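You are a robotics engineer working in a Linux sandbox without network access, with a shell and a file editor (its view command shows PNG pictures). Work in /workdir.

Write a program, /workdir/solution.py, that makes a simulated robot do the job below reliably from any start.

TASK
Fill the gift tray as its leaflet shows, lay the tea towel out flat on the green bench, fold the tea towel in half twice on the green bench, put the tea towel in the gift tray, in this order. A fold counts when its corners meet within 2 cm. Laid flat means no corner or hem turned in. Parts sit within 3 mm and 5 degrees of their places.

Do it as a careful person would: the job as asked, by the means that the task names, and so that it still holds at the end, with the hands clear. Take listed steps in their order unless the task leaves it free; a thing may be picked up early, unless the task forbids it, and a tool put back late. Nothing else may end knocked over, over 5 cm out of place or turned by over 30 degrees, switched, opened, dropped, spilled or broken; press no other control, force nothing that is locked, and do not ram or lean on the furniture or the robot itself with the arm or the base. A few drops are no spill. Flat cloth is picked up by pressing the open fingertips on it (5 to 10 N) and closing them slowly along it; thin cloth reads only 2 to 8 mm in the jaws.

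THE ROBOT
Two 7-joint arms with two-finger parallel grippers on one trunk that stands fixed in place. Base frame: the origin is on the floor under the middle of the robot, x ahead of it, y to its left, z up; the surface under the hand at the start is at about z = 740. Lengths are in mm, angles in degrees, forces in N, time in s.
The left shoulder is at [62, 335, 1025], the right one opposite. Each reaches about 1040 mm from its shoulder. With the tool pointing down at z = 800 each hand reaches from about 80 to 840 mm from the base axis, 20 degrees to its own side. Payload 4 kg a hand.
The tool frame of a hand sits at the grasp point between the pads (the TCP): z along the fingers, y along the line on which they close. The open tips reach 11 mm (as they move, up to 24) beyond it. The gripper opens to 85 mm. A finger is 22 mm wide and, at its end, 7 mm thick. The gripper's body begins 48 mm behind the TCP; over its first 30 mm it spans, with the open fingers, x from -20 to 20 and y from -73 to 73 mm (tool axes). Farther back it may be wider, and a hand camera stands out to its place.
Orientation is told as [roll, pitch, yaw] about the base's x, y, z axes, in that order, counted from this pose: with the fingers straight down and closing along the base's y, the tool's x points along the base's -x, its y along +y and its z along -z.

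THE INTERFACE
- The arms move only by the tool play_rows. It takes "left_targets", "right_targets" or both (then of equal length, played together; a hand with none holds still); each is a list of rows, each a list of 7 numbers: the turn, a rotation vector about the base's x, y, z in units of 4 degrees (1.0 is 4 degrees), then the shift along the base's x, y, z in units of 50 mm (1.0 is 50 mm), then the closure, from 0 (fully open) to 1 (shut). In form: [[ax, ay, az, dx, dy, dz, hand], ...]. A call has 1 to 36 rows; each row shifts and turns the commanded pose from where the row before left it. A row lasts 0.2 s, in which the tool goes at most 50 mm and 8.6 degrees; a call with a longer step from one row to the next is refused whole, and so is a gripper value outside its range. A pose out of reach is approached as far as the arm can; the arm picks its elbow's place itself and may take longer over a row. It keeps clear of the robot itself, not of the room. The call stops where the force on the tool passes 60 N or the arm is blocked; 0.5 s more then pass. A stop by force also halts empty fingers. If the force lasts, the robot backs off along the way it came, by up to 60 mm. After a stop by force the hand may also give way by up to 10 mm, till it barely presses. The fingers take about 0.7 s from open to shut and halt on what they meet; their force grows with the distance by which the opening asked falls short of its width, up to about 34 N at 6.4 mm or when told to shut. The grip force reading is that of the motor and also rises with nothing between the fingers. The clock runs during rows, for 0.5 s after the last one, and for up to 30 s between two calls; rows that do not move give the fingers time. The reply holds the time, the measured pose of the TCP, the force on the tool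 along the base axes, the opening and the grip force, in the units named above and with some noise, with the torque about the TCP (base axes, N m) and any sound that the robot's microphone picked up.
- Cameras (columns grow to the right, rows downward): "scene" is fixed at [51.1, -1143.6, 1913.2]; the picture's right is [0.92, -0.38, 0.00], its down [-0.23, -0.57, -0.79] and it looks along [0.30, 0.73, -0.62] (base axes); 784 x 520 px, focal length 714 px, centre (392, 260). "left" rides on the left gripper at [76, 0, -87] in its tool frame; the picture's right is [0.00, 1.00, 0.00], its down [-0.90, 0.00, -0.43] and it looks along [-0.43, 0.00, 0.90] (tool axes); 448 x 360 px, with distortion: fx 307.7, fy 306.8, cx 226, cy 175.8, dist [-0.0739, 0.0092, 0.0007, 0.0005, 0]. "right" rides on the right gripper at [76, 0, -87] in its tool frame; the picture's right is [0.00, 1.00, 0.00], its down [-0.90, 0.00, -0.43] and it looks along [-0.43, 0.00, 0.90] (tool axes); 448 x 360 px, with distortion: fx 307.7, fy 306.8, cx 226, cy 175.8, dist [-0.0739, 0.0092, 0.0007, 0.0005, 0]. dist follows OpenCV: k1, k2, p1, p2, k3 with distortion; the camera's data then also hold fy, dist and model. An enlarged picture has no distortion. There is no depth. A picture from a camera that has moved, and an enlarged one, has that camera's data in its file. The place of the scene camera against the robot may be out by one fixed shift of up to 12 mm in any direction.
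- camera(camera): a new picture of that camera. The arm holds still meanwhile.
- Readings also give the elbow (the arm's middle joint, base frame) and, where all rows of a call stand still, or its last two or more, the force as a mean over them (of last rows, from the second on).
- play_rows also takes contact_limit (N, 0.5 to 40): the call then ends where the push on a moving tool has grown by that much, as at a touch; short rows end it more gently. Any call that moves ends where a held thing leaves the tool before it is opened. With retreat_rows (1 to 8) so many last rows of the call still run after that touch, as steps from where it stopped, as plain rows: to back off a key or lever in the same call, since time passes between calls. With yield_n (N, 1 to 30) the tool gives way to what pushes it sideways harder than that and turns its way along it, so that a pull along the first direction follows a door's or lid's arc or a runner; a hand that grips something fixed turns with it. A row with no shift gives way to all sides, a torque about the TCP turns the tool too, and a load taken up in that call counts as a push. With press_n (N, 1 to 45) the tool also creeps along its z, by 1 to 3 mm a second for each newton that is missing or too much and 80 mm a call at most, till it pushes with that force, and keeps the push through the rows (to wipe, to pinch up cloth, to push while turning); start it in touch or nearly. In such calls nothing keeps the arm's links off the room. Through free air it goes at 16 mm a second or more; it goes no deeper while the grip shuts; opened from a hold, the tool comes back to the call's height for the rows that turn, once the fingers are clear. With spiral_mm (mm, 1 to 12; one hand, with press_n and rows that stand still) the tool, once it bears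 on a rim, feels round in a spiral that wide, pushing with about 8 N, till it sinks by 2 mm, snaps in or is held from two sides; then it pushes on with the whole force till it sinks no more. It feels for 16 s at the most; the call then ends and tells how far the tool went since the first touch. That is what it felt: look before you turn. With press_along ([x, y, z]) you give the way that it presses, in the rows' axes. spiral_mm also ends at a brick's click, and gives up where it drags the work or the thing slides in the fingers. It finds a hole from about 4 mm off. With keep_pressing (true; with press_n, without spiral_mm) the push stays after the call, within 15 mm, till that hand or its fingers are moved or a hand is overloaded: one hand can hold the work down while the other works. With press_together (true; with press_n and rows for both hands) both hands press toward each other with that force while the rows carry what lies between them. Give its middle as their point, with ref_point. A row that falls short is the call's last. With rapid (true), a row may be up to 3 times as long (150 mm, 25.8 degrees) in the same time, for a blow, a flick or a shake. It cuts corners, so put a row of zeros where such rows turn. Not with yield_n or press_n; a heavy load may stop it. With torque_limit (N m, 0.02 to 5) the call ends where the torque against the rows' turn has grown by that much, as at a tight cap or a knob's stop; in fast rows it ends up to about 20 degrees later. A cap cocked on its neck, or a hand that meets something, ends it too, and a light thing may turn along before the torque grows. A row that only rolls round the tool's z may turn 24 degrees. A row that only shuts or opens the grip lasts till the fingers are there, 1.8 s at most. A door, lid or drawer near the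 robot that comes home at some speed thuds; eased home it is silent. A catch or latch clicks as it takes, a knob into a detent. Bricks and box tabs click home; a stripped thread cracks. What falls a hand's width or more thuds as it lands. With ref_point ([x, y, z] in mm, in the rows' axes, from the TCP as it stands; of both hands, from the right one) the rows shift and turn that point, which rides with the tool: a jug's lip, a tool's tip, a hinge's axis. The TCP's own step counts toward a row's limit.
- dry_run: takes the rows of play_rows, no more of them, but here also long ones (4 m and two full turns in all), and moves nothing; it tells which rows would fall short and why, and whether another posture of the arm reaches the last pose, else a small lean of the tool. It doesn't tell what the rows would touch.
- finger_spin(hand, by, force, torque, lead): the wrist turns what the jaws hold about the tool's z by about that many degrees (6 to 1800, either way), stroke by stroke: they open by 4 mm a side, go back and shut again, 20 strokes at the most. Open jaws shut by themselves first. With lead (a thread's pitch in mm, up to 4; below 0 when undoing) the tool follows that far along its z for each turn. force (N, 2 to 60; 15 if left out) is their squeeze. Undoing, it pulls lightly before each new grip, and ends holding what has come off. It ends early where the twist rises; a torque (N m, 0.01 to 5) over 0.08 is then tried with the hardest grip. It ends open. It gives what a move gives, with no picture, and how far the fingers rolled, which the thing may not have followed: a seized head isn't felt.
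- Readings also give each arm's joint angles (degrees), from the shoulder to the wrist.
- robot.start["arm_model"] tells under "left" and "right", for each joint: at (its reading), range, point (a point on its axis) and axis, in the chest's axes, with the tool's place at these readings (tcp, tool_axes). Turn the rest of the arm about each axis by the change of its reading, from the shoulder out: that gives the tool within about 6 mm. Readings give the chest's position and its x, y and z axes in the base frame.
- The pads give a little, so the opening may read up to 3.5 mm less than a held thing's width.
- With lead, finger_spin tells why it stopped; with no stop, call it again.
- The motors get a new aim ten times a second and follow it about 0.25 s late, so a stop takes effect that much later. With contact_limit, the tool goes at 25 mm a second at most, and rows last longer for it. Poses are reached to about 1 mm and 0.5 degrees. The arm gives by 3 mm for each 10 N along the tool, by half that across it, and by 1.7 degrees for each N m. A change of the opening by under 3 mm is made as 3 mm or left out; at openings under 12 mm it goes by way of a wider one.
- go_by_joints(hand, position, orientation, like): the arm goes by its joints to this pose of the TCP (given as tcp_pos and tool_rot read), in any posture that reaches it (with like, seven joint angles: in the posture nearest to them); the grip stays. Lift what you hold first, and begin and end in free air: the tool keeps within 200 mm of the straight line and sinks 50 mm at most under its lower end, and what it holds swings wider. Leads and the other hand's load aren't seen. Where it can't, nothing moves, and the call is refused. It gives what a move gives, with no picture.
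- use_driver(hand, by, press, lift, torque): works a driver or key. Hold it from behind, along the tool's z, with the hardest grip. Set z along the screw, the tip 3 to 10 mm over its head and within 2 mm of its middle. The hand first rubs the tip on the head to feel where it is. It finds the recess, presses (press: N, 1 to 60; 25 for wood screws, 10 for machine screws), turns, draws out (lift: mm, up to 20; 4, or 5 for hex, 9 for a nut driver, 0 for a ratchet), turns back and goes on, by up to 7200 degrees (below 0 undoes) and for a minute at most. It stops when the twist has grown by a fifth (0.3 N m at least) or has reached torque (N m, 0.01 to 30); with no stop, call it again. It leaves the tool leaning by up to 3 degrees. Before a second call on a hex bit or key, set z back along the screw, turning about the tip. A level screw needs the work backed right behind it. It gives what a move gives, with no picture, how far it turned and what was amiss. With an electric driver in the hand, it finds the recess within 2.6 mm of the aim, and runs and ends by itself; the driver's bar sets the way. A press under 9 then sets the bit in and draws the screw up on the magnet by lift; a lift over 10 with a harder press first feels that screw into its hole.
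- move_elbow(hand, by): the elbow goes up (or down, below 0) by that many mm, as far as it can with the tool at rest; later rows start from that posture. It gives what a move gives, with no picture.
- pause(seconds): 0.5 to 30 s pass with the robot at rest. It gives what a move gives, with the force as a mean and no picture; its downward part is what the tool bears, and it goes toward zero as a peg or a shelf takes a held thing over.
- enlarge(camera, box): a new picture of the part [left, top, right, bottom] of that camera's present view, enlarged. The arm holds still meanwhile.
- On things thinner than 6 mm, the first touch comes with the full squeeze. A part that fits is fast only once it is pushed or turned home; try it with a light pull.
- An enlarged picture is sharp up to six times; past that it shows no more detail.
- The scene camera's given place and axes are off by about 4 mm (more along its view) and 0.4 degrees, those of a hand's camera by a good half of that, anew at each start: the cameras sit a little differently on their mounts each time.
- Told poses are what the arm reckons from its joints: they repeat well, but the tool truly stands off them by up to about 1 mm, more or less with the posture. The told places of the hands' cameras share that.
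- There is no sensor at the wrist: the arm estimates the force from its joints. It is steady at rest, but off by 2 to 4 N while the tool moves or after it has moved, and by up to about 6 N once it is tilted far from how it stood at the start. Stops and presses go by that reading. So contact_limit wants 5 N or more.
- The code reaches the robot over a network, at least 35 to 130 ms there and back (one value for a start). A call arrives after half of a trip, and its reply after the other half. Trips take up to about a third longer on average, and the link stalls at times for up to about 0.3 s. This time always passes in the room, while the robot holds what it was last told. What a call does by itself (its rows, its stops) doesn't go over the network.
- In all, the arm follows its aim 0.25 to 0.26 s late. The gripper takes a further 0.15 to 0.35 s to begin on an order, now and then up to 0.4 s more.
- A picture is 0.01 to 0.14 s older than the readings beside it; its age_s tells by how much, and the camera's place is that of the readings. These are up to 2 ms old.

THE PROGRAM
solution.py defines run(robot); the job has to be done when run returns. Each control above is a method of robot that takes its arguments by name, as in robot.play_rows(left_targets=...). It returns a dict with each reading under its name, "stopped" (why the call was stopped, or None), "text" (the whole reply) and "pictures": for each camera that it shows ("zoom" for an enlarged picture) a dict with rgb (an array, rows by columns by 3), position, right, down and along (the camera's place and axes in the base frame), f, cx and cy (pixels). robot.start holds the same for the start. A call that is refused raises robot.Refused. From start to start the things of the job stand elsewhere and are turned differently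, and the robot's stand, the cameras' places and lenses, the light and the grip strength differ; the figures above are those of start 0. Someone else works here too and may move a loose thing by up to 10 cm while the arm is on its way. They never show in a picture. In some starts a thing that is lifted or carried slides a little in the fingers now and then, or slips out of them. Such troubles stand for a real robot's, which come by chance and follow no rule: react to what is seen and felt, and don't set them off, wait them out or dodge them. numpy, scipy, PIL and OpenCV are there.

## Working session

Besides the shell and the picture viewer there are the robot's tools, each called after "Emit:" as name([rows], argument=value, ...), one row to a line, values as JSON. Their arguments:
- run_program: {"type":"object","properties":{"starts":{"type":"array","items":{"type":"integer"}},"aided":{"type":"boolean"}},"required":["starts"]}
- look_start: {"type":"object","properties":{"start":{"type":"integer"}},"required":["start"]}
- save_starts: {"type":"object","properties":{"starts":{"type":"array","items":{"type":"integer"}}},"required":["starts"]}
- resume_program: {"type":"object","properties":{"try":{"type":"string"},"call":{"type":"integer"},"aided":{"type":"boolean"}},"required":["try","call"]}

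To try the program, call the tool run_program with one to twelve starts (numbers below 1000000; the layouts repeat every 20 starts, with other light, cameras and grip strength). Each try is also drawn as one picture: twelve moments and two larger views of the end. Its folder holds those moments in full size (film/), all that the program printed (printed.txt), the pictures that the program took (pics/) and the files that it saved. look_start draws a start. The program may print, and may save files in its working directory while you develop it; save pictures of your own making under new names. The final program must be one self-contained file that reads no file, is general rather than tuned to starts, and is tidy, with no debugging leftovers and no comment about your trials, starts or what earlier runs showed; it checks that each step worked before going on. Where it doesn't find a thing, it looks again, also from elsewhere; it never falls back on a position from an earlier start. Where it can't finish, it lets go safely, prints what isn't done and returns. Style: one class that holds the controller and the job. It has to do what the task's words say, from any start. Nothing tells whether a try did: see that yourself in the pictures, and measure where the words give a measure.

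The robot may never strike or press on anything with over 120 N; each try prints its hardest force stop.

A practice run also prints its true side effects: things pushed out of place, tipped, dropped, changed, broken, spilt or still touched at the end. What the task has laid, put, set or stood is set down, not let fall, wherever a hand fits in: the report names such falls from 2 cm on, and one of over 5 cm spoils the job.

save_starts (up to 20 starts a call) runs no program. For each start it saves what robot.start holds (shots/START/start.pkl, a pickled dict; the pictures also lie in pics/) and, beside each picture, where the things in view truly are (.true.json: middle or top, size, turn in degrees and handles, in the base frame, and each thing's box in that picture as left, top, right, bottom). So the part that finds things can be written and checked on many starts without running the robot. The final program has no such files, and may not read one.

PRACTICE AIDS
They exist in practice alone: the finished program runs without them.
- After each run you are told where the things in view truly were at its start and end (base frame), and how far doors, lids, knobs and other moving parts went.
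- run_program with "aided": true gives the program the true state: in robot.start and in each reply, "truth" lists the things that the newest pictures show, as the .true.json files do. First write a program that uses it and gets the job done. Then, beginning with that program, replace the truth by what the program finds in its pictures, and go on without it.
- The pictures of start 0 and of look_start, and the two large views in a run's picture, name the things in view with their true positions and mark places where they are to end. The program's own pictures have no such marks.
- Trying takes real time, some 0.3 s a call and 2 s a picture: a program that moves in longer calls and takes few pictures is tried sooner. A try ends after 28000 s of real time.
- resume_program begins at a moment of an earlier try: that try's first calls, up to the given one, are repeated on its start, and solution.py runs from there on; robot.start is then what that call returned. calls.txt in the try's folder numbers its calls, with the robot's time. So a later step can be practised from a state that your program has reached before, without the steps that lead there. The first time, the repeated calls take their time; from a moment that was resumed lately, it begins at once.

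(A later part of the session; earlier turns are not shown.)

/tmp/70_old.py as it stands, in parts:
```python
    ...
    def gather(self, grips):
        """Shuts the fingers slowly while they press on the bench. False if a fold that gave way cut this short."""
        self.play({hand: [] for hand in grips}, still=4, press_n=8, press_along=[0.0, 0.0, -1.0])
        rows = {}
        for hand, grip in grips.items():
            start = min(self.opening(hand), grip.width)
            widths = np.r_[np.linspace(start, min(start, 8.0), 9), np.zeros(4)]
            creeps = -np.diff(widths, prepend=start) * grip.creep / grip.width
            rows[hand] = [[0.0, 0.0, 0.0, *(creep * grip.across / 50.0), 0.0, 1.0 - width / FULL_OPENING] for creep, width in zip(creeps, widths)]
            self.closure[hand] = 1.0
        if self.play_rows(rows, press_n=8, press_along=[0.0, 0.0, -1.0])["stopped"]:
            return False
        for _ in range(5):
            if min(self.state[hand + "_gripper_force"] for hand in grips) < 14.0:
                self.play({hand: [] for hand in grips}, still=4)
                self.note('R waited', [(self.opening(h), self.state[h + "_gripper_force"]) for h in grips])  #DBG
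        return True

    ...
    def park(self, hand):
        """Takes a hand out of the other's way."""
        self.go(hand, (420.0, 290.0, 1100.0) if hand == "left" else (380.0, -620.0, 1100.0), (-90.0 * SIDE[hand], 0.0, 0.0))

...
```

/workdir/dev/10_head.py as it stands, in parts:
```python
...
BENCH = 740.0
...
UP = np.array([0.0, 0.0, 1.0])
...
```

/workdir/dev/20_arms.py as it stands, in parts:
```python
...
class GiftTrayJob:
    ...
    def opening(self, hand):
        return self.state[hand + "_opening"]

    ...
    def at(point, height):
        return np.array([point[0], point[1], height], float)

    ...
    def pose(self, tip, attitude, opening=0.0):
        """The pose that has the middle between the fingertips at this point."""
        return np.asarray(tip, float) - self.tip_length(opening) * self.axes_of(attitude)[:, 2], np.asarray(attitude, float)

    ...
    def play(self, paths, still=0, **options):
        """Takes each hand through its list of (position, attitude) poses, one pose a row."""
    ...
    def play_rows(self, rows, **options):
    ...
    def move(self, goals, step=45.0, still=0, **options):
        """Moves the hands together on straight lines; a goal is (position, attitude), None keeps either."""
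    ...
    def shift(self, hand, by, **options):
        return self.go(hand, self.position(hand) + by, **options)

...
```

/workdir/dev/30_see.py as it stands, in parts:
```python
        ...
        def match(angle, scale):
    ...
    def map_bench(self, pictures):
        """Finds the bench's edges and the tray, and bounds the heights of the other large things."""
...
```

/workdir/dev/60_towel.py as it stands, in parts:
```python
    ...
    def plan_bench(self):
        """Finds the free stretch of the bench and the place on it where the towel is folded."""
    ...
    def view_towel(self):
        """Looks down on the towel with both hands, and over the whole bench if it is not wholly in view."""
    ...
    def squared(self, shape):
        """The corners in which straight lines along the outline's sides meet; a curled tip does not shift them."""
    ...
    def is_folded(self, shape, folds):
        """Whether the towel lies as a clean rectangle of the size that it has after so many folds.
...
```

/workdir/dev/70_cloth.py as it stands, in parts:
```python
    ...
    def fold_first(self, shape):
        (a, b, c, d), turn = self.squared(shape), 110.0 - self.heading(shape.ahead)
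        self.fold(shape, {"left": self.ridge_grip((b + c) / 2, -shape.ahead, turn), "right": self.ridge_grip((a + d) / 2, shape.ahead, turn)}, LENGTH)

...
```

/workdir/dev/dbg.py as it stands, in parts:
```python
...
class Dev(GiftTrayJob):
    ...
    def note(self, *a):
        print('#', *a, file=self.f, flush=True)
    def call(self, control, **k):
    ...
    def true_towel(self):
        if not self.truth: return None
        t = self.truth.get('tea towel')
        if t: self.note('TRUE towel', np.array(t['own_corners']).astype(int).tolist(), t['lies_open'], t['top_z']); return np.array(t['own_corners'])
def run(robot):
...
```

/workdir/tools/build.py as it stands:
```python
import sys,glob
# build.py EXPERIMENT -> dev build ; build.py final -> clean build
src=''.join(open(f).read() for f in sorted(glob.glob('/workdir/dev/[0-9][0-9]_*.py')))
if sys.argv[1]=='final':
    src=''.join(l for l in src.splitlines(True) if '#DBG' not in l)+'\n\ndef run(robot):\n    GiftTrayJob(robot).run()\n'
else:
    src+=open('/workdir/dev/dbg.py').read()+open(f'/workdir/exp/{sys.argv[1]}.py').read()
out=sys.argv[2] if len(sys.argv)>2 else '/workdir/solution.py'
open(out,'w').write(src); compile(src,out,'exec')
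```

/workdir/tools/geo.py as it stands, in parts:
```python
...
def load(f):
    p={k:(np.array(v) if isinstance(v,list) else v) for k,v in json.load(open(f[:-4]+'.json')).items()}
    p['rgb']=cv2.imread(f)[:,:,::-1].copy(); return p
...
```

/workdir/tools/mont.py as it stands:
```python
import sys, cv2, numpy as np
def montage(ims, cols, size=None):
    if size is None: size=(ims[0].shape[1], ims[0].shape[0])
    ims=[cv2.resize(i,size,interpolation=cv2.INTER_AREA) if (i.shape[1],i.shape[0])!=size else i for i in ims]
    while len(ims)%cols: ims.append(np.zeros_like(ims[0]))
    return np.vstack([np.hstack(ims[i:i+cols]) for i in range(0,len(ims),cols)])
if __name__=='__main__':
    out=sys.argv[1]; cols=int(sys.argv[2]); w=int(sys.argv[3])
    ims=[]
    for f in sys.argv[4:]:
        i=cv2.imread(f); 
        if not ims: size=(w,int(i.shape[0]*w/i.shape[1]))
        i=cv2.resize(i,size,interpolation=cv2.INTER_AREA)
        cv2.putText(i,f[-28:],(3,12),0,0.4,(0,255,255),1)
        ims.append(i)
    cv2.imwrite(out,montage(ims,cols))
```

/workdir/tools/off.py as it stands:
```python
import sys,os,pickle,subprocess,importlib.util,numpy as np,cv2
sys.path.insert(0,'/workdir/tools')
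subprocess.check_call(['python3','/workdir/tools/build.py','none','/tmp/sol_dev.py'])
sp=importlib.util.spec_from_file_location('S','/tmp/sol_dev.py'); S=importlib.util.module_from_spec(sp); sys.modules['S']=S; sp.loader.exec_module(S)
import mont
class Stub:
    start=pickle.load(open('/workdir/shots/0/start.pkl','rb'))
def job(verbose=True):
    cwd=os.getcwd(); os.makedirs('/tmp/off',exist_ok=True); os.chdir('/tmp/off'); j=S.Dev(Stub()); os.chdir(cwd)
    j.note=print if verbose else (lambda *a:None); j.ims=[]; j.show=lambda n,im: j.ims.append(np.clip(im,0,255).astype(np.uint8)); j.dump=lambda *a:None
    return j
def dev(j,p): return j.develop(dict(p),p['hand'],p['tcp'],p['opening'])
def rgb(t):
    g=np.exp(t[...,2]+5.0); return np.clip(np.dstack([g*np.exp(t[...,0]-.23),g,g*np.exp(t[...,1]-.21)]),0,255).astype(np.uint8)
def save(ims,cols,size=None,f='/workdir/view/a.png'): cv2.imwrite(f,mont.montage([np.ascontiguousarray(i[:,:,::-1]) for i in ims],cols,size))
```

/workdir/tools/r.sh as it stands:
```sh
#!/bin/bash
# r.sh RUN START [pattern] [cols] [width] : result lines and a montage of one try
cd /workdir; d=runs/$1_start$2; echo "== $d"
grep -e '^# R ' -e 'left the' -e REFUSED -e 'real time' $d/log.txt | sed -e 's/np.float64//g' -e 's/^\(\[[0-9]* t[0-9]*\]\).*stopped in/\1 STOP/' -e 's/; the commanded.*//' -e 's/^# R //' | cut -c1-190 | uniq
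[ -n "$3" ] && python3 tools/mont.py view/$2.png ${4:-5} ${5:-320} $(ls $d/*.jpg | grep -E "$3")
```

View /workdir/view/a.png

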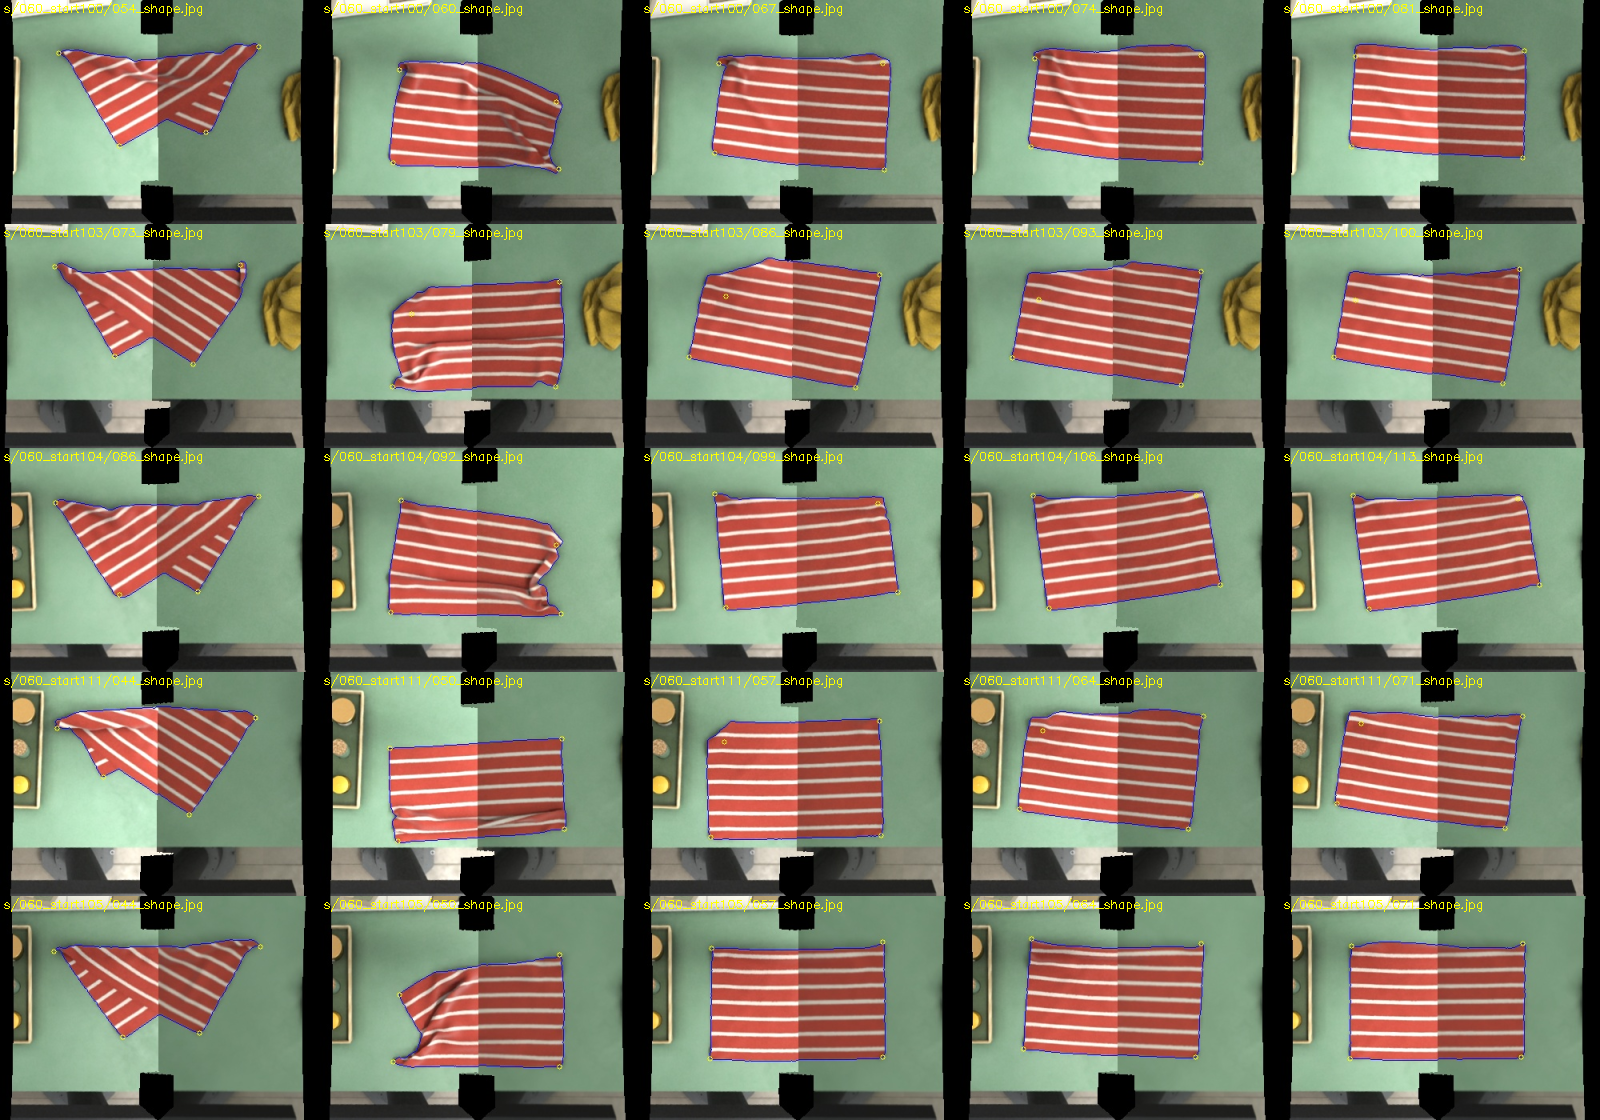

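```bash
cd /workdir; for s in 101 106 107; do tools/r.sh 060 $s | sed -n '/folds 0/,$p' | grep -v -e STATE -e '^edge' | cut -c1-170; done; python3 tools/mont.py view/a.png 6 270 $(ls runs/060_start101/*.jpg | tail -11; ls runs/060_start101/*.jpg | tail -1;  ls runs/060_start106/*.jpg | tail -11; ls runs/060_start106/*.jpg | tail -1; ls runs/060_start107/*.jpg | tail -11)
```

```text
pinched 274 [2.3, 2.3] [[593, -114, 741], [336, -109, 742]] TRUE [[610,-308,741],[318,-300,741],[319,88,746],[613,78,743]] open 0.91 top 759 d [292,294,386,388,491,479]
hang 277 [2.3, 2.3] [[379, 13, 976], [380, -244, 975]] TRUE [[389,33,780],[386,-255,780],[381,-266,776],[368,24,778]] open 0.07 top 994 d [288,290,23,13,299,280]
down 284 [2.3, 2.3] [[544, 14, 747], [542, -243, 747]] TRUE [[345,34,741],[345,-258,741],[343,-267,749],[345,28,744]] open 0.52 top 762 d [292,295,7,12,301,286]
view TRUE [[345,34,741],[345,-258,741],[343,-267,749],[345,28,744]] open 0.52 top 749 d [292,295,7,12,301,286]
folded? 1 [301. 214. 297. 212.] gaps [5. 2. 2. 3.] 1.014 [0.99, 0.99, 1.0, 1.0]
again [(7.2, 8.3)] [(5.2, 40.5)]
pinched 300 [2.0, 5.2] [[543, -118, 742], [380, -110, 742]] TRUE [[373,33,741],[367,-255,741],[367,-265,747],[371,26,743]] open 0.44 top 765 d [288,291,8,12,298,281]
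hang 303 [2.0, 4.8] [[380, -34, 904], [380, -197, 902]] TRUE [[343,-235,804],[430,-227,803],[433,-239,811],[337,-237,828]] open 0.16 top 922 d [87,98,25,15,90,97]
down 310 [1.6, 4.8] [[471, -33, 747], [472, -196, 749]] TRUE [[346,-237,741],[387,-241,741],[406,-255,741],[362,-237,742]] open 0.27 top 778 d [41,48,16,24,63,25]
view TRUE [[344,-238,741],[391,-242,742],[410,-255,741],[358,-239,743]] open 0.28 top 767 d [47,54,14,23,68,33]
folded? 2 [217. 146. 207. 176.] gaps [ 5. 11. 12. 11.] 0.999 [0.98, 0.97, 0.79, 0.9]
pinched 325 [6.4] [[411, -74, 743]] TRUE [[333,-237,741],[380,-244,742],[397,-258,741],[346,-239,742]] open 0.25 top 771 d [48,54,13,22,67,34]
packet 328 [6.4] [[413, -176, 944]] TRUE [[335,-188,769],[374,-177,757],[427,-192,741],[343,-195,787]] open 0.07 top 968 d [42,96,21,57,96,47]
rim 333 [6.0] [[351, 306, 916]] TRUE [[358,359,742],[353,330,741],[366,290,745],[339,376,765]] open 0.08 top 936 d [29,92,34,42,70,54]
down 338 [6.0] [[577, 320, 757]] TRUE [[397,392,745],[387,359,745],[381,282,773],[424,400,745]] open 0.28 top 787 d [34,129,28,82,115,55]
view TRUE [[397,392,745],[387,359,745],[381,282,773],[423,400,746]] open 0.3 top 787 d [34,128,27,82,115,55]
in tray 0.999 1.24
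# real time 1185
pinched 421 [2.9, 2.6] [[590, -121, 742], [333, -112, 742]] TRUE [[598,-314,752],[311,-302,750],[315,76,745],[603,67,753]] open 0.9 top 759 d [287,288,381,378,482,471]
hang 424 [2.9, 2.6] [[380, 14, 975], [380, -244, 975]] TRUE [[389,34,776],[384,-255,778],[364,-261,779],[365,23,784]] open 0.07 top 992 d [289,284,28,21,296,279]
down 431 [2.6, 2.6] [[535, 13, 747], [534, -243, 747]] TRUE [[335,37,741],[335,-258,741],[340,-264,748],[344,25,755]] open 0.51 top 762 d [295,289,21,10,301,283]
view TRUE [[335,37,741],[336,-259,741],[340,-264,749],[343,25,755]] open 0.51 top 755 d [296,289,20,10,301,284]
folded? 1 [299. 215. 294. 212.] gaps [5. 2. 4. 4.] 1.012 [0.99, 1.0, 1.0, 1.0]
pinched 446 [3.5, 6.1] [[534, -116, 742], [370, -105, 742]] TRUE [[358,35,741],[351,-251,741],[357,-259,746],[364,20,754]] open 0.44 top 763 d [286,279,21,11,294,272]
hang 449 [3.5, 5.8] [[380, -33, 904], [380, -197, 904]] TRUE [[367,-235,812],[415,-224,800],[427,-231,806],[336,-238,834]] open 0.15 top 922 d [51,95,38,15,60,87]
down 456 [3.5, 5.8] [[463, -33, 748], [463, -197, 749]] TRUE [[342,-244,741],[375,-243,743],[379,-242,741],[358,-236,754]] open 0.25 top 779 d [33,25,22,5,37,21]
view TRUE [[345,-245,741],[378,-243,743],[382,-241,741],[360,-234,757]] open 0.26 top 776 d [33,28,25,5,37,25]
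folded? 2 [219. 144. 192. 150.] gaps [ 3.  6. 15.  8.] 1.03 [0.99, 0.98, 0.81, 0.95]
pinched 471 [4.8] [[408, -72, 743]] TRUE [[345,-252,741],[379,-251,743],[383,-249,741],[360,-242,757]] open 0.24 top 776 d [34,29,24,5,38,25]
packet 474 [4.8] [[422, -174, 943]] TRUE [[372,-169,751],[403,-197,745],[408,-198,741],[389,-182,764]] open 0.1 top 962 d [42,34,25,6,47,28]
rim 479 [4.8] [[318, 345, 917]] TRUE [[334,411,741],[356,316,756],[355,305,769],[295,391,741]] open 0.11 top 933 d [99,109,44,17,112,98]
down 484 [4.8] [[544, 362, 756]] TRUE [[358,430,745],[352,328,745],[365,310,745],[368,410,766]] open 0.25 top 788 d [102,102,31,22,120,86]
view TRUE [[358,430,745],[352,328,745],[365,310,745],[368,411,765]] open 0.27 top 786 d [102,103,29,22,120,87]
in tray 0.999 1.12
# real time 2354
pinched 322 [2.4, 2.4] [[594, -135, 742], [343, -141, 741]] TRUE [[624,-328,741],[331,-331,748],[315,54,746],[605,60,742]] open 0.89 top 759 d [293,290,388,385,491,477]
hang 325 [2.4, 2.4] [[380, -7, 974], [380, -258, 975]] TRUE [[380,19,778],[391,-272,780],[374,-282,775],[380,6,775]] open 0.07 top 992 d [291,288,13,20,301,278]
down 332 [2.4, 2.4] [[536, -8, 747], [535, -258, 747]] TRUE [[343,24,743],[337,-273,741],[336,-281,747],[340,13,744]] open 0.5 top 762 d [297,294,11,10,305,286]
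view TRUE [[343,24,743],[337,-273,741],[336,-281,747],[340,12,744]] open 0.52 top 753 d [297,293,12,10,305,285]
folded? 1 [304. 213. 293. 213.] gaps [4. 4. 2. 4.] 1.013 [1.0, 1.0, 1.0, 1.0]
pinched 347 [4.0, 3.6] [[517, -127, 743], [373, -121, 742]] TRUE [[339,9,741],[335,-235,741],[331,-252,746],[336,-3,742]] open 0.42 top 771 d [244,249,12,18,261,232]
hang 350 [4.0, 3.6] [[380, -61, 904], [380, -205, 904]] TRUE [[334,-207,763],[408,-217,832],[416,-226,810],[318,-230,818]] open 0.24 top 924 d [102,98,62,25,96,92]
down 357 [4.0, 3.6] [[463, -61, 750], [463, -205, 752]] TRUE [[323,-226,743],[436,-219,742],[410,-223,741],[357,-238,741]] open 0.3 top 784 d [113,55,36,26,87,81]
view TRUE [[323,-230,745],[434,-220,743],[410,-222,742],[351,-241,741]] open 0.32 top 772 d [111,62,30,24,87,86]
pinched 372 [7.2] [[434, -79, 746]] TRUE [[322,-231,745],[434,-221,743],[410,-223,742],[351,-243,741]] open 0.3 top 777 d [112,62,32,24,88,86]
packet 375 [4.4] [[433, -182, 947]] TRUE [[369,-211,754],[488,-196,745],[479,-189,741],[376,-207,760]] open 0.11 top 971 d [120,106,10,12,113,114]
rim 380 [4.4] [[261, 357, 917]] TRUE [[252,428,741],[246,320,746],[254,284,741],[234,406,741]] open 0.15 top 939 d [108,124,28,37,144,87]
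down 385 [4.4] [[488, 333, 756]] TRUE [[318,438,751],[285,313,763],[263,272,771],[321,433,752]] open 0.32 top 790 d [130,172,6,47,176,126]
view TRUE [[318,438,751],[285,313,762],[263,273,771],[321,433,752]] open 0.34 top 790 d [130,171,6,47,175,126]
in tray 0.98 1.45
# real time 1554
```

View /workdir/view/a.png

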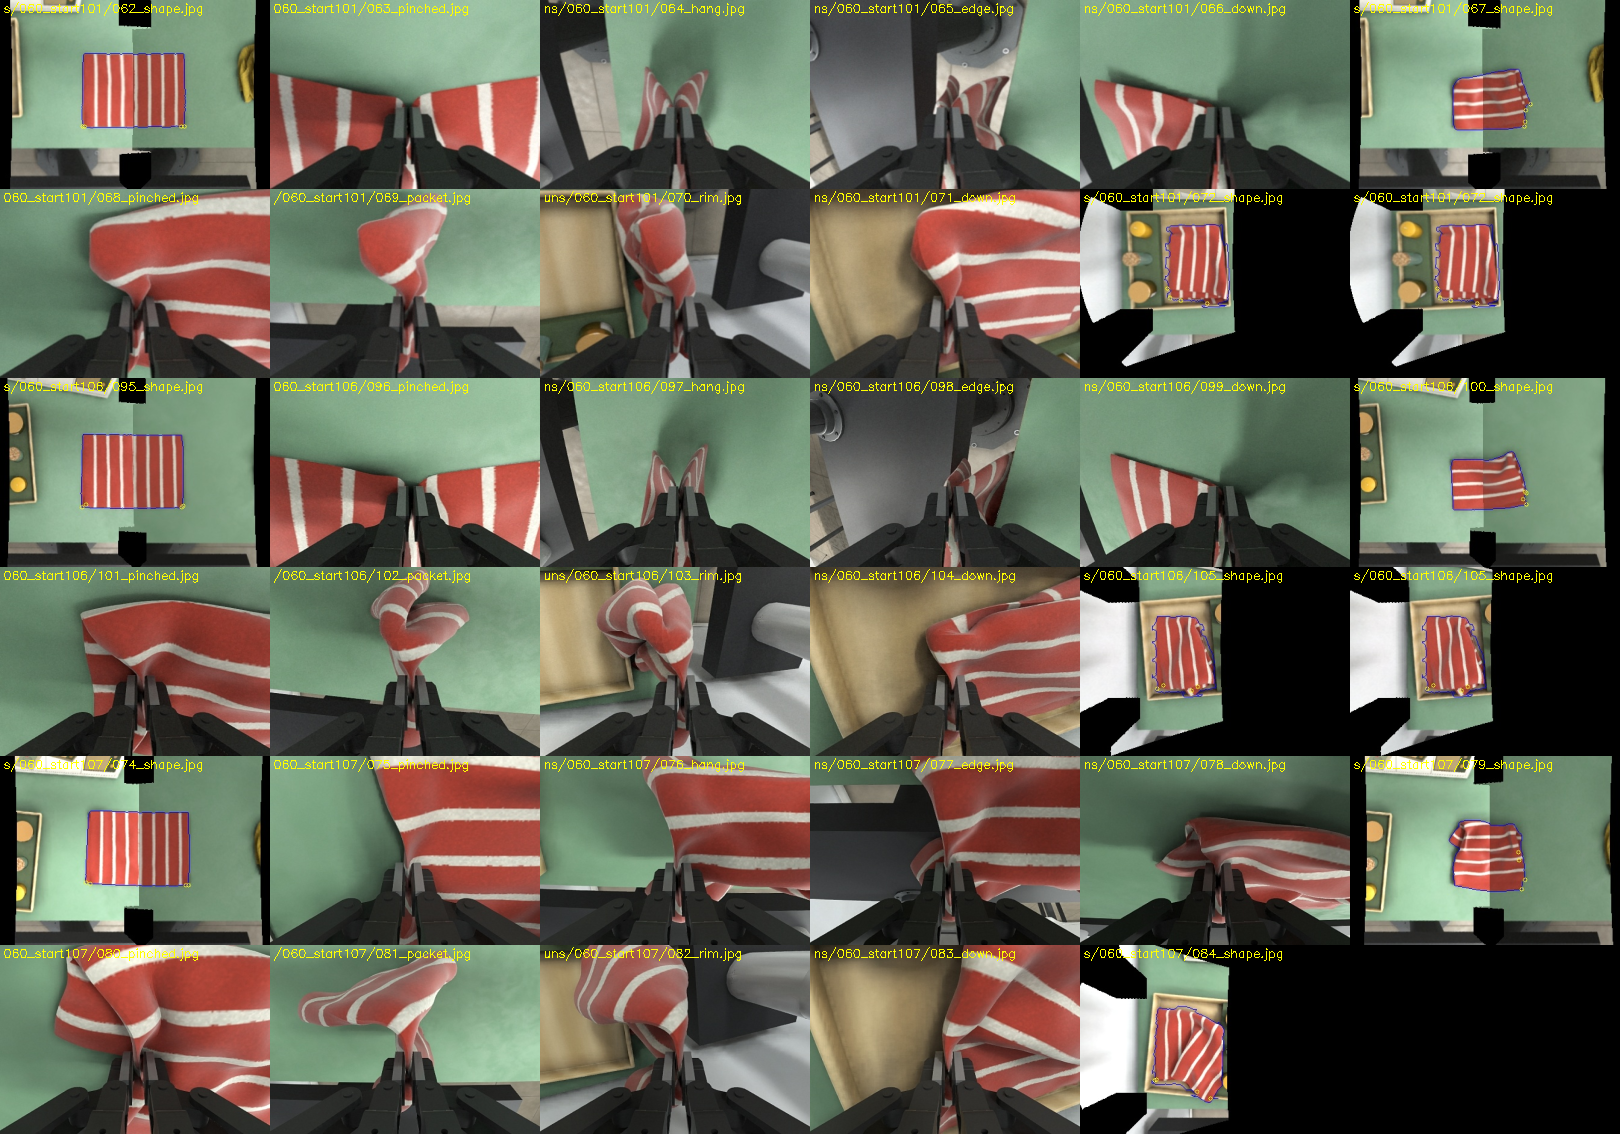

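```bash
cd /workdir; grep -n "def put_in_tray" -A42 /tmp/70_old.py; cat > exp/p1.py <<'EOF'
def experiment(j):
    j.refind(); j.plan_bench()
    j.fold_first(j.view_towel())
    shape=j.view_towel(); j.is_folded(shape,1); j.note('R HALF',j.n)
    j.park('left')
    trials=[(62,8,16,6),(62,16,16,6),(62,8,2,6),(62,4,16,6),(62,28,16,6),(62,8,16,1),(80,8,16,6),(62,16,4,6),(62,8,8,6),(62,12,8,3),(48,16,4,4),(62,8,16,6)]
    offs=[0,-40,40,-80,80,-20,20,-60,60,-8,32,-30]
    h='right'; att=(180.0,0.0,0.0)
    def corners():
        j.call('camera',camera=h); return np.array(j.truth['tea towel']['own_corners'])
    c=np.array(j.truth['tea towel']['own_corners'])
    for (w,f,inset,n),off in zip(trials,offs):
        a,b,_,_=j.squared(shape); p=c[:,:2].mean(axis=0)+(inset,off)
        j.closure[h]=1-w/85
        j.move({h:j.pose(j.at(p,BENCH+30),att,w)},still=1)
        j.move({h:j.pose(j.at(p,BENCH+6),att,w)},step=12.0)
        j.play({h:[]},still=4,press_n=f,press_along=[0,0,-1.0])
        ws=list(np.linspace(w,8,n+1)[1:])+[0,0]
        j.play_rows({h:[[0.0]*6+[1-x/85] for x in ws]},press_n=f,press_along=[0,0,-1.0])
        o,g=j.opening(h),j.state[h+'_gripper_force']
        d=corners(); span=lambda q:np.array([abs(q[0,1]-q[1,1]),abs(q[3,1]-q[2,1])])
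        j.play_rows({h:[[0.0]*6+[1-x/85] for x in np.linspace(10,w,4)]},press_n=6,press_along=[0,0,-1.0])
        j.closure[h]=1-w/85
        j.shift(h,40*UP)
        e=corners()
        j.note('R trial',(w,f,inset,n),'open',o,g,'take-up top/bottom',span(c)-span(d),'left',span(e),'x',e[:,0])
        c=e
EOF
python3 tools/build.py p1
```

```text
277:    def put_in_tray(self, shape):
278-        """Takes the packet across its closed corner, where every layer is caught, and draws it into the tray."""
279-        self.steps.append("tray")
280-        corner, inward = shape.corners[3], self.unit(shape.left + shape.ahead)
281-        along = self.direction(self.tray[2] + 90.0)
282-        along *= np.sign(along[0])
283-        across = self.leftward(along)
284-        middle = self.tray_point(COMPARTMENT[0])
285-        end = middle - (COMPARTMENT[1][1] / 2 - 36.0) * along + (COMPARTMENT[1][0] / 2 - 34.0) * across
286-        tail = self.unit(LENGTH * along - WIDTH * across)
287-        self.park("right")
288-        self.pinch({"left": Grip(corner, -inward, 29.0 * inward, self.leftward(inward), FULL_OPENING, 0.0)}, inward)
289-        yaw = self.attitude("left")[0] + self.heading(along) - self.heading(shape.left)
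290-        grip = self.tip("left")[:2]
291-        self.carry({"left": (self.at(grip + 45.0 * inward, 870.0), None)}, step=22.0)
292-        self.carry({"left": (self.at(grip + 130.0 * inward, 1045.0), None)}, step=25.0)
293-        self.debug_held('packet', ['left'])  #DBG
294-        self.carry({"left": (self.at(grip + 130.0 * inward, 1045.0), (yaw, 0.0, 0.0))})
295-        self.raise_elbow()
296-        self.carry({"left": (self.at(end + 255.0 * tail, 1045.0), None)}, step=20.0, still=3)
297-        self.carry({"left": (self.at(end + 255.0 * tail, 965.0), self.leaning(yaw, tail, 5.0))}, step=16.0, still=1)
298-        self.debug_held('over tray', ['left'])  #DBG
299-        self.raise_elbow()
300-        self.carry({"left": (self.at(end + 25.0 * tail, 775.0), self.leaning(yaw, tail, 22.0))}, step=15.0)
301-        self.carry({"left": (self.at(end, BENCH + 14.0), None)}, step=8.0, still=1)
302-        self.debug_held('in tray', ['left'])  #DBG
303-        self.set_opening(["left"], 32.0, rows=4)
304-        self.shift("left", self.at(10.0 * tail, 70.0), step=15.0)
305-        return self.lies_in_tray()
306-
307-    def lies_in_tray(self):
308-        middle = self.tray_point(COMPARTMENT[0])
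309-        self.closure["left"] = 0.0
310-        self.go("left", self.at(middle - (-20.0, 30.0), 1040.0), (90.0, 10.0, 0.0), still=2)
311-        shape = self.shape_of([self.picture("left")], BENCH + 10.0)
312-        if shape is None:
313-            return False
314-        inside = (np.abs(self.in_tray_frame(self.grid[shape.mask]) - COMPARTMENT[0]) < np.array(COMPARTMENT[1]) / 2 + 12.0).all(axis=1)
315-        area = shape.mask.sum() * CELL ** 2 / (LENGTH * WIDTH / 4)
316-        self.note('R in tray', round(inside.mean(), 3), round(area, 2)); self.is_folded(shape, 2)  #DBG
317-        return inside.mean() > 0.9 and 0.75 < area < 1.2
318-
319-    # ------------------------------------------------------------------ the job
```

Emit:
resume_program(try="runs/015_start7", call=294, aided=true)

```text
start 7: the program ran to its end; ended at 632 s after 139 calls; force stops 0; side effects: none; picture: runs/061_start7/film.png
truly, at the start (base frame, mm): gift tray middle [419.0, 304.0, 755.0], turned -96.0 degrees; candle tin middle [538.0, 96.0, 761.0], turned -69.0 degrees; match jar middle [608.0, 135.0, 769.0], turned -74.0 degrees; beeswax votive middle [452.0, 69.0, 765.0], turned 117.0 degrees; tin lid middle [286.0, 15.0, 746.0], turned -87.0 degrees; jar cork middle [370.0, 39.0, 751.0], turned 32.0 degrees; tea towel middle [380.0, -123.0, 761.0], its own corners [[476.0, -21.0, 751.0], [485.0, -76.0, 746.0], [312.0, -248.0, 741.0], [407.0, -42.0, 762.0]], 21% lying open; green bench top [588.0, -244.0, 740.0], turned -90.0 degrees; gift tray top [422.0, 342.0, 744.0], turned -96.0 degrees; gift tray leaflet middle [761.0, 136.0, 873.0], turned -94.0 degrees
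truly, at the end (base frame, mm): gift tray middle [419.0, 304.0, 755.0], turned -96.0 degrees; candle tin middle [491.0, 201.0, 769.0], turned -69.0 degrees; match jar middle [406.0, 209.0, 777.0], turned -74.0 degrees; beeswax votive middle [325.0, 217.0, 773.0], turned 117.0 degrees; tin lid middle [491.0, 201.0, 787.0], turned -87.0 degrees; jar cork middle [406.0, 209.0, 808.0], turned 32.0 degrees; tea towel middle [400.0, -119.0, 743.0], its own corners [[272.0, -233.0, 741.0], [315.0, 8.0, 752.0], [314.0, 28.0, 741.0], [281.0, -238.0, 742.0]], 49% lying open; green bench top [588.0, -244.0, 740.0], turned -90.0 degrees; gift tray top [423.0, 342.0, 744.0], turned -96.0 degrees
```

```bash
cd /workdir; tools/r.sh 061 7
```

```text
== runs/061_start7
zone ((-468.0), (144.0)) [ 445. -133.]
view TRUE [[301,116,741],[584,106,747],[586,-319,741],[297,-315,741]] open 0.98 top 750 d [283,289,431,425,520,510]
pinched 26 [2.9, 2.4] [[571, -106, 742], [313, -100, 742]] TRUE [[298,96,741],[588,81,747],[587,-299,741],[296,-296,741]] open 0.89 top 759 d [290,291,392,380,489,477]
hang 29 [2.9, 2.4] [[380, -4, 976], [381, -262, 975]] TRUE [[381,-281,774],[358,4,783],[382,16,777],[379,-272,774]] open 0.07 top 992 d [286,288,9,27,297,277]
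edge 32 [2.9, 2.4] [[198, -4, 894], [198, -262, 895]] TRUE [[185,-282,699],[175,5,705],[210,14,696],[183,-271,694]] open 0.09 top 910 d [287,286,12,37,297,276]
down 36 [2.9, 2.4] [[535, -4, 747], [535, -262, 746]] TRUE [[336,-283,741],[342,9,749],[338,17,746],[335,-277,741]] open 0.5 top 761 d [292,294,6,9,300,286]
view TRUE [[336,-283,741],[342,9,749],[338,17,746],[335,-277,741]] open 0.52 top 750 d [292,294,6,9,300,286]
folded? 1 [303. 215. 299. 211.] gaps [6. 2. 3. 1.] 1.014 [0.99, 1.0, 1.0, 1.0]
HALF 42
trial (62, 8, 16, 6) open 7.6 2.9 take-up top/bottom [53. 52.] left [281. 285.] x [328. 336. 333. 328.]
trial (62, 16, 16, 6) open 4.0 24.7 take-up top/bottom [59. 51.] left [273. 283.] x [322. 338. 337. 326.]
trial (62, 8, 2, 6) open 13.7 21.6 take-up top/bottom [44. 42.] left [254. 266.] x [316. 337. 336. 318.]
trial (62, 4, 16, 6) open 13.7 23.3 take-up top/bottom [25. 22.] left [259. 272.] x [316. 331. 330. 319.]
[82 t555] STOP row 1 (right hand): the held thing left the tool
trial (62, 28, 16, 6) open 88.0 0.1 take-up top/bottom [27. 28.] left [264. 281.] x [307. 334. 335. 310.]
trial (62, 8, 16, 1) open 13.7 20.7 take-up top/bottom [37. 40.] left [266. 278.] x [306. 333. 333. 308.]
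trial (80, 8, 16, 6) open 13.9 24.0 take-up top/bottom [72. 69.] left [241. 253.] x [298. 330. 329. 300.]
trial (62, 16, 4, 6) open 11.2 24.5 take-up top/bottom [14. 16.] left [247. 258.] x [292. 329. 328. 294.]
trial (62, 8, 8, 6) open 3.6 24.9 take-up top/bottom [24. 22.] left [244. 256.] x [286. 326. 324. 289.]
trial (62, 12, 8, 3) open 8.4 4.1 take-up top/bottom [48. 48.] left [245. 255.] x [283. 321. 320. 286.]
trial (48, 16, 4, 4) open 3.1 24.5 take-up top/bottom [42. 24.] left [246. 270.] x [276. 316. 318. 283.]
trial (62, 8, 16, 6) open 7.9 19.2 take-up top/bottom [40. 37.] left [241. 266.] x [272. 315. 314. 281.]
# real time 935
```

```bash
cd /workdir; grep -m2 -B4 "out of reach" runs/060_start109/log.txt | cut -c1-200 | head -8; grep -h zone runs/060_*/log.txt | sed 's/np.float64//g' | tr '\n' ';' | sed 's/# R zone//g'; echo; for s in 102 106 108 109 110; do grep -B7 -E "R pinched [0-9]+ \[(0.0, |[0-9.]+, 0.0)" runs/060_start$s/log.txt | grep -E "^# corner|R pinched" | cut -c1-200;  grep -B3 -E "R pinched [0-9]+ \[(0.0, |[0-9.]+, 0.0)" runs/060_start$s/log.txt | grep press_n | sed 's/.*}//' | cut -c1-200 | tail -1; done; python3 - <<'EOF'
import glob,subprocess,re
fs=[]
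for s in (102,106,108,109,110):
    L=open(f'runs/060_start{s}/log.txt').read().split('\n')
    for i,l in enumerate(L):
        if re.match(r'# R pinched \d+ \[(0\.0, |[\d.]+, 0\.0)',l):
            c=[x.split()[2] for x in L[i-14:i] if x.startswith('# saved') and 'corner' in x]
            fs.append(f"runs/060_start{s}/{c[0 if '[0.0, ' in l else 1]}.jpg")
subprocess.call(['python3','tools/mont.py','view/a.png','4','380']+fs)
EOF
```

```text
[141 t156]  L p[242.1 85.2 796.2] a[60 0 0] F[-0.1 0.4 -1.1] o39.7 g34.0 j3=-11 j7=53 ey=196 
# travel left [383.  218.1 873.7] [60.  0.  0.] [14.1]
[142 t157]  L p[241.6 84.5 873.9] a[60 0 0] F[-0.5 0.1 -1.2] o39.7 g34.0 j3=-14 j7=60 ey=258 
[143 t159]  L p[382.9 218.3 873.6] a[60 0 0] F[-0.2 -0.1 0.0] o39.7 g34.8 j3=-10 j7=96 ey=309 
[144 t160] move_elbow {'hand': 'left', 'by': 120} L p[382.9 218.2 873.7] a[60 0 0] F[-0.3 -0.1 0.0] o39.7 g34.0 j3=-10 j7=96 ey=309 left hand out of reach, approached as far as the arm can: row 1
--
# saved 035_pinched
# R pinched 172 [2.5] [[447, -20, 740]] TRUE [[466,-8,748],[443,-95,741],[256,-148,741],[294,-18,762]] open 0.24 top 799 d [90,137,173,194,252,169]
 ((-424.0), (222.0)) [ 445. -115.]; ((-422.0), (202.0)) [ 453. -115.]; ((-468.0), (184.0)) [ 445. -115.]; ((-372.0), (238.0)) [ 451. -105.]; ((-468.0), (182.0)) [ 445. -115.]; ((-468.0), (192.0)) [ 445. -115.]; ((-468.0), (166.0)) [ 445. -115.]; ((-468.0), (144.0)) [ 445. -133.]; ((-468.0), (168.0)) [ 445. -115.]; ((-424.0), (192.0)) [ 445. -115.]; ((-426.0), (218.0)) [ 445. -115.]; ((-468.0), (164.0)) [ 453. -115.];
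# R pinched 239 [0.0, 2.3] [[567, 57, 742], [574, -322, 742]] TRUE [[574,-336,753],[322,-329,750],[320,92,753],[562,80,741]] open 0.89 top 762 d [252,243,416,421,498,474]
# corner [ 564. -340.] [ 560.4 -339.4] true minus seen [[2.0, -3.0, 18.0], [-266.0, 12.0, 14.0]]
# R pinched 381 [0.0, 2.6] [[571, 52, 741], [544, -313, 741]] TRUE [[542,-343,750],[293,-328,754],[311,99,746],[566,74,743]] open 0.91 top 757 d [249,256,418,427,499,486]
 L p[571.4 51.7 765.5] a[-94 0 0] F[1.6 -1.3 7.3] o0.0 g1.9 j3=18 j7=-101 ey=125 R p[543.8 -313.1 765.4] a[86 0 0] F[0.2 0.5 6.7] o2.6 g11.4 j3=14 j7=-82 ey=-278 
# corner [ 554. -350.] [ 554.4 -352.6] true minus seen [[1.0, -0.0, 1.0], [-282.0, 29.0, 1.0]]
# R pinched 288 [1.9, 0.0] [[556, 58, 742], [538, -328, 741]] TRUE [[564,-347,741],[273,-325,741],[300,89,752],[556,79,746]] open 0.9 top 759 d [292,256,426,415,510,493]
# corner [ 562. -346.] [ 563.6 -349.4] true minus seen [[0.0, 0.0, 1.0], [-291.0, 24.0, 1.0]]
# R pinched 303 [1.9, 0.0] [[561, 53, 742], [546, -325, 741]] TRUE [[572,-345,741],[280,-332,741],[306,90,751],[561,76,747]] open 0.91 top 757 d [292,255,421,423,510,495]
# corner [ 570. -348.] [ 570. -351.] true minus seen [[1.0, 1.0, 1.0], [-290.0, 19.0, 1.0]]
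# R pinched 318 [1.9, 0.0] [[569, 48, 742], [553, -326, 741]] TRUE [[561,-343,741],[288,-339,741],[318,91,752],[570,69,749]] open 0.92 top 753 d [273,253,412,431,498,496]
 L p[568.6 47.6 765.9] a[-92 0 0] F[-0.1 0.6 8.1] o1.9 g29.3 j3=9 j7=-111 ey=147 R p[552.5 -325.7 765.6] a[88 0 -1] F[0.8 0.9 8.2] o0.0 g10.0 j3=17 j7=-76 ey=-277 
# corner [ 582. -324.] [ 579.3 -323.5] true minus seen [[-0.0, -3.0, 9.0], [-276.0, -9.0, 1.0]]
# R pinched 327 [0.0, 2.5] [[480, 48, 741], [557, -304, 742]] TRUE [[558,-316,757],[303,-336,741],[286,82,741],[490,81,741]] open 0.81 top 771 d [256,204,403,418,482,457]
 L p[479.6 48.1 764.9] a[-76 0 0] F[2.2 -1.4 7.7] o0.0 g5.2 j3=20 j7=-119 ey=111 R p[556.9 -303.8 765.7] a[103 0 -1] F[4.1 1.9 6.7] o2.5 g24.6 j3=13 j7=-67 ey=-277 
# corner [ 364. -338.] [ 364.1 -337.1] true minus seen [[-19.0, 32.0, 1.0], [239.0, 11.0, 2.0]]
# R pinched 242 [2.7, 0.0] [[309, 61, 741], [379, -309, 742]] TRUE [[603,-326,742],[375,-299,740],[303,87,743],[491,52,741]] open 0.83 top 761 d [230,191,394,393,510,370]
 L p[309.5 60.8 765.6] a[-79 0 0] F[-2.8 -0.6 7.3] o2.7 g18.8 j3=7 j7=-137 ey=139 R p[379.5 -309.3 766.6] a[101 0 0] F[-2.7 0.6 8.3] o0.0 g5.9 j3=9 j7=-65 ey=-296 
```

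View /workdir/view/a.png

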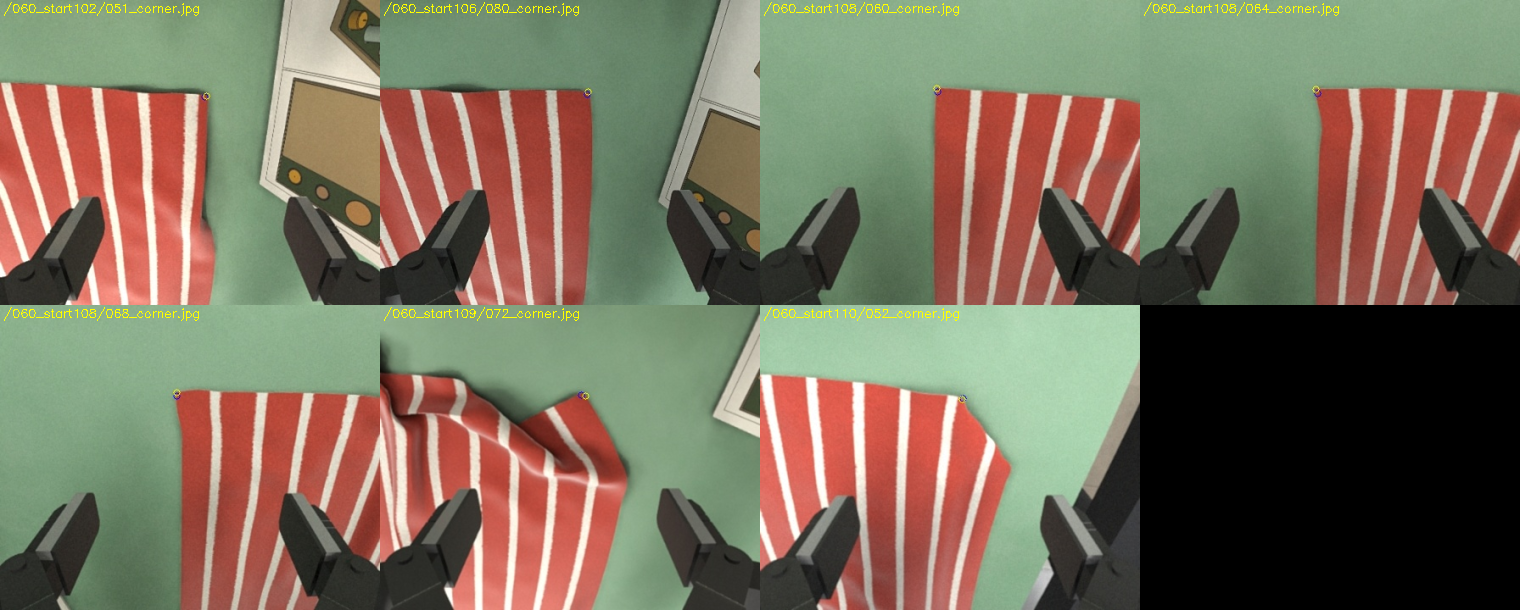

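```bash
cd /workdir; cat > /tmp/leaf.py <<'EOF'
import sys,glob,pickle
sys.path.insert(0,'tools')
from off import *
for f in sorted(glob.glob('runs/060_*/001_survey.pkl'))+sorted(glob.glob('runs/0[0-5]*start1[2389]/001_survey.pkl'))[-5:]:
    j=job(False); pics,truth=pickle.load(open(f,'rb'))
    ps=[dev(j,p) for p in pics]; j.map_bench(ps)
    x,y=j.grid[:,0,0],j.grid[0,:,1]; out=[]
    for yy in (-100,-50,0,40,80,120):
        k=np.argmin(abs(y-yy)); col=(j.heights[:,k]>741)&(x>540)
        out.append(int(x[np.argmax(col)]) if col.any() else None)
    print(f[5:18],j.front,out)
EOF
python3 /tmp/leaf.py
```

```text
060_start100/ 236.0 [None, None, None, 702, 698, 692]
060_start101/ 286.0 [None, None, None, None, 688, 690]
060_start102/ 180.0 [None, None, 726, 638, 638, 638]
060_start103/ 288.0 [None, None, None, None, None, 702]
060_start104/ 238.0 [None, 724, 728, 730, 730, 730]
060_start105/ 236.0 [None, 684, 682, 682, 680, 678]
060_start106/ 234.0 [None, 746, 662, 670, 678, 686]
060_start107/ 234.0 [None, 652, 656, 658, 660, 662]
060_start108/ 236.0 [None, 734, 730, 724, 718, 712]
060_start109/ 180.0 [None, None, None, None, 776, 604]
060_start110/ 236.0 [None, None, None, 700, 696, 694]
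060_start111/ 286.0 [None, None, 746, 742, 738, 736]
007_start19/0 234.0 [654, 662, 672, 680, 688, 696]
008_start13/0 284.0 [None, None, None, 766, 762, 756]
008_start18/0 236.0 [None, None, None, 736, 728, 722]
054_start12/0 184.0 [None, None, 686, 682, 678, 674]
```

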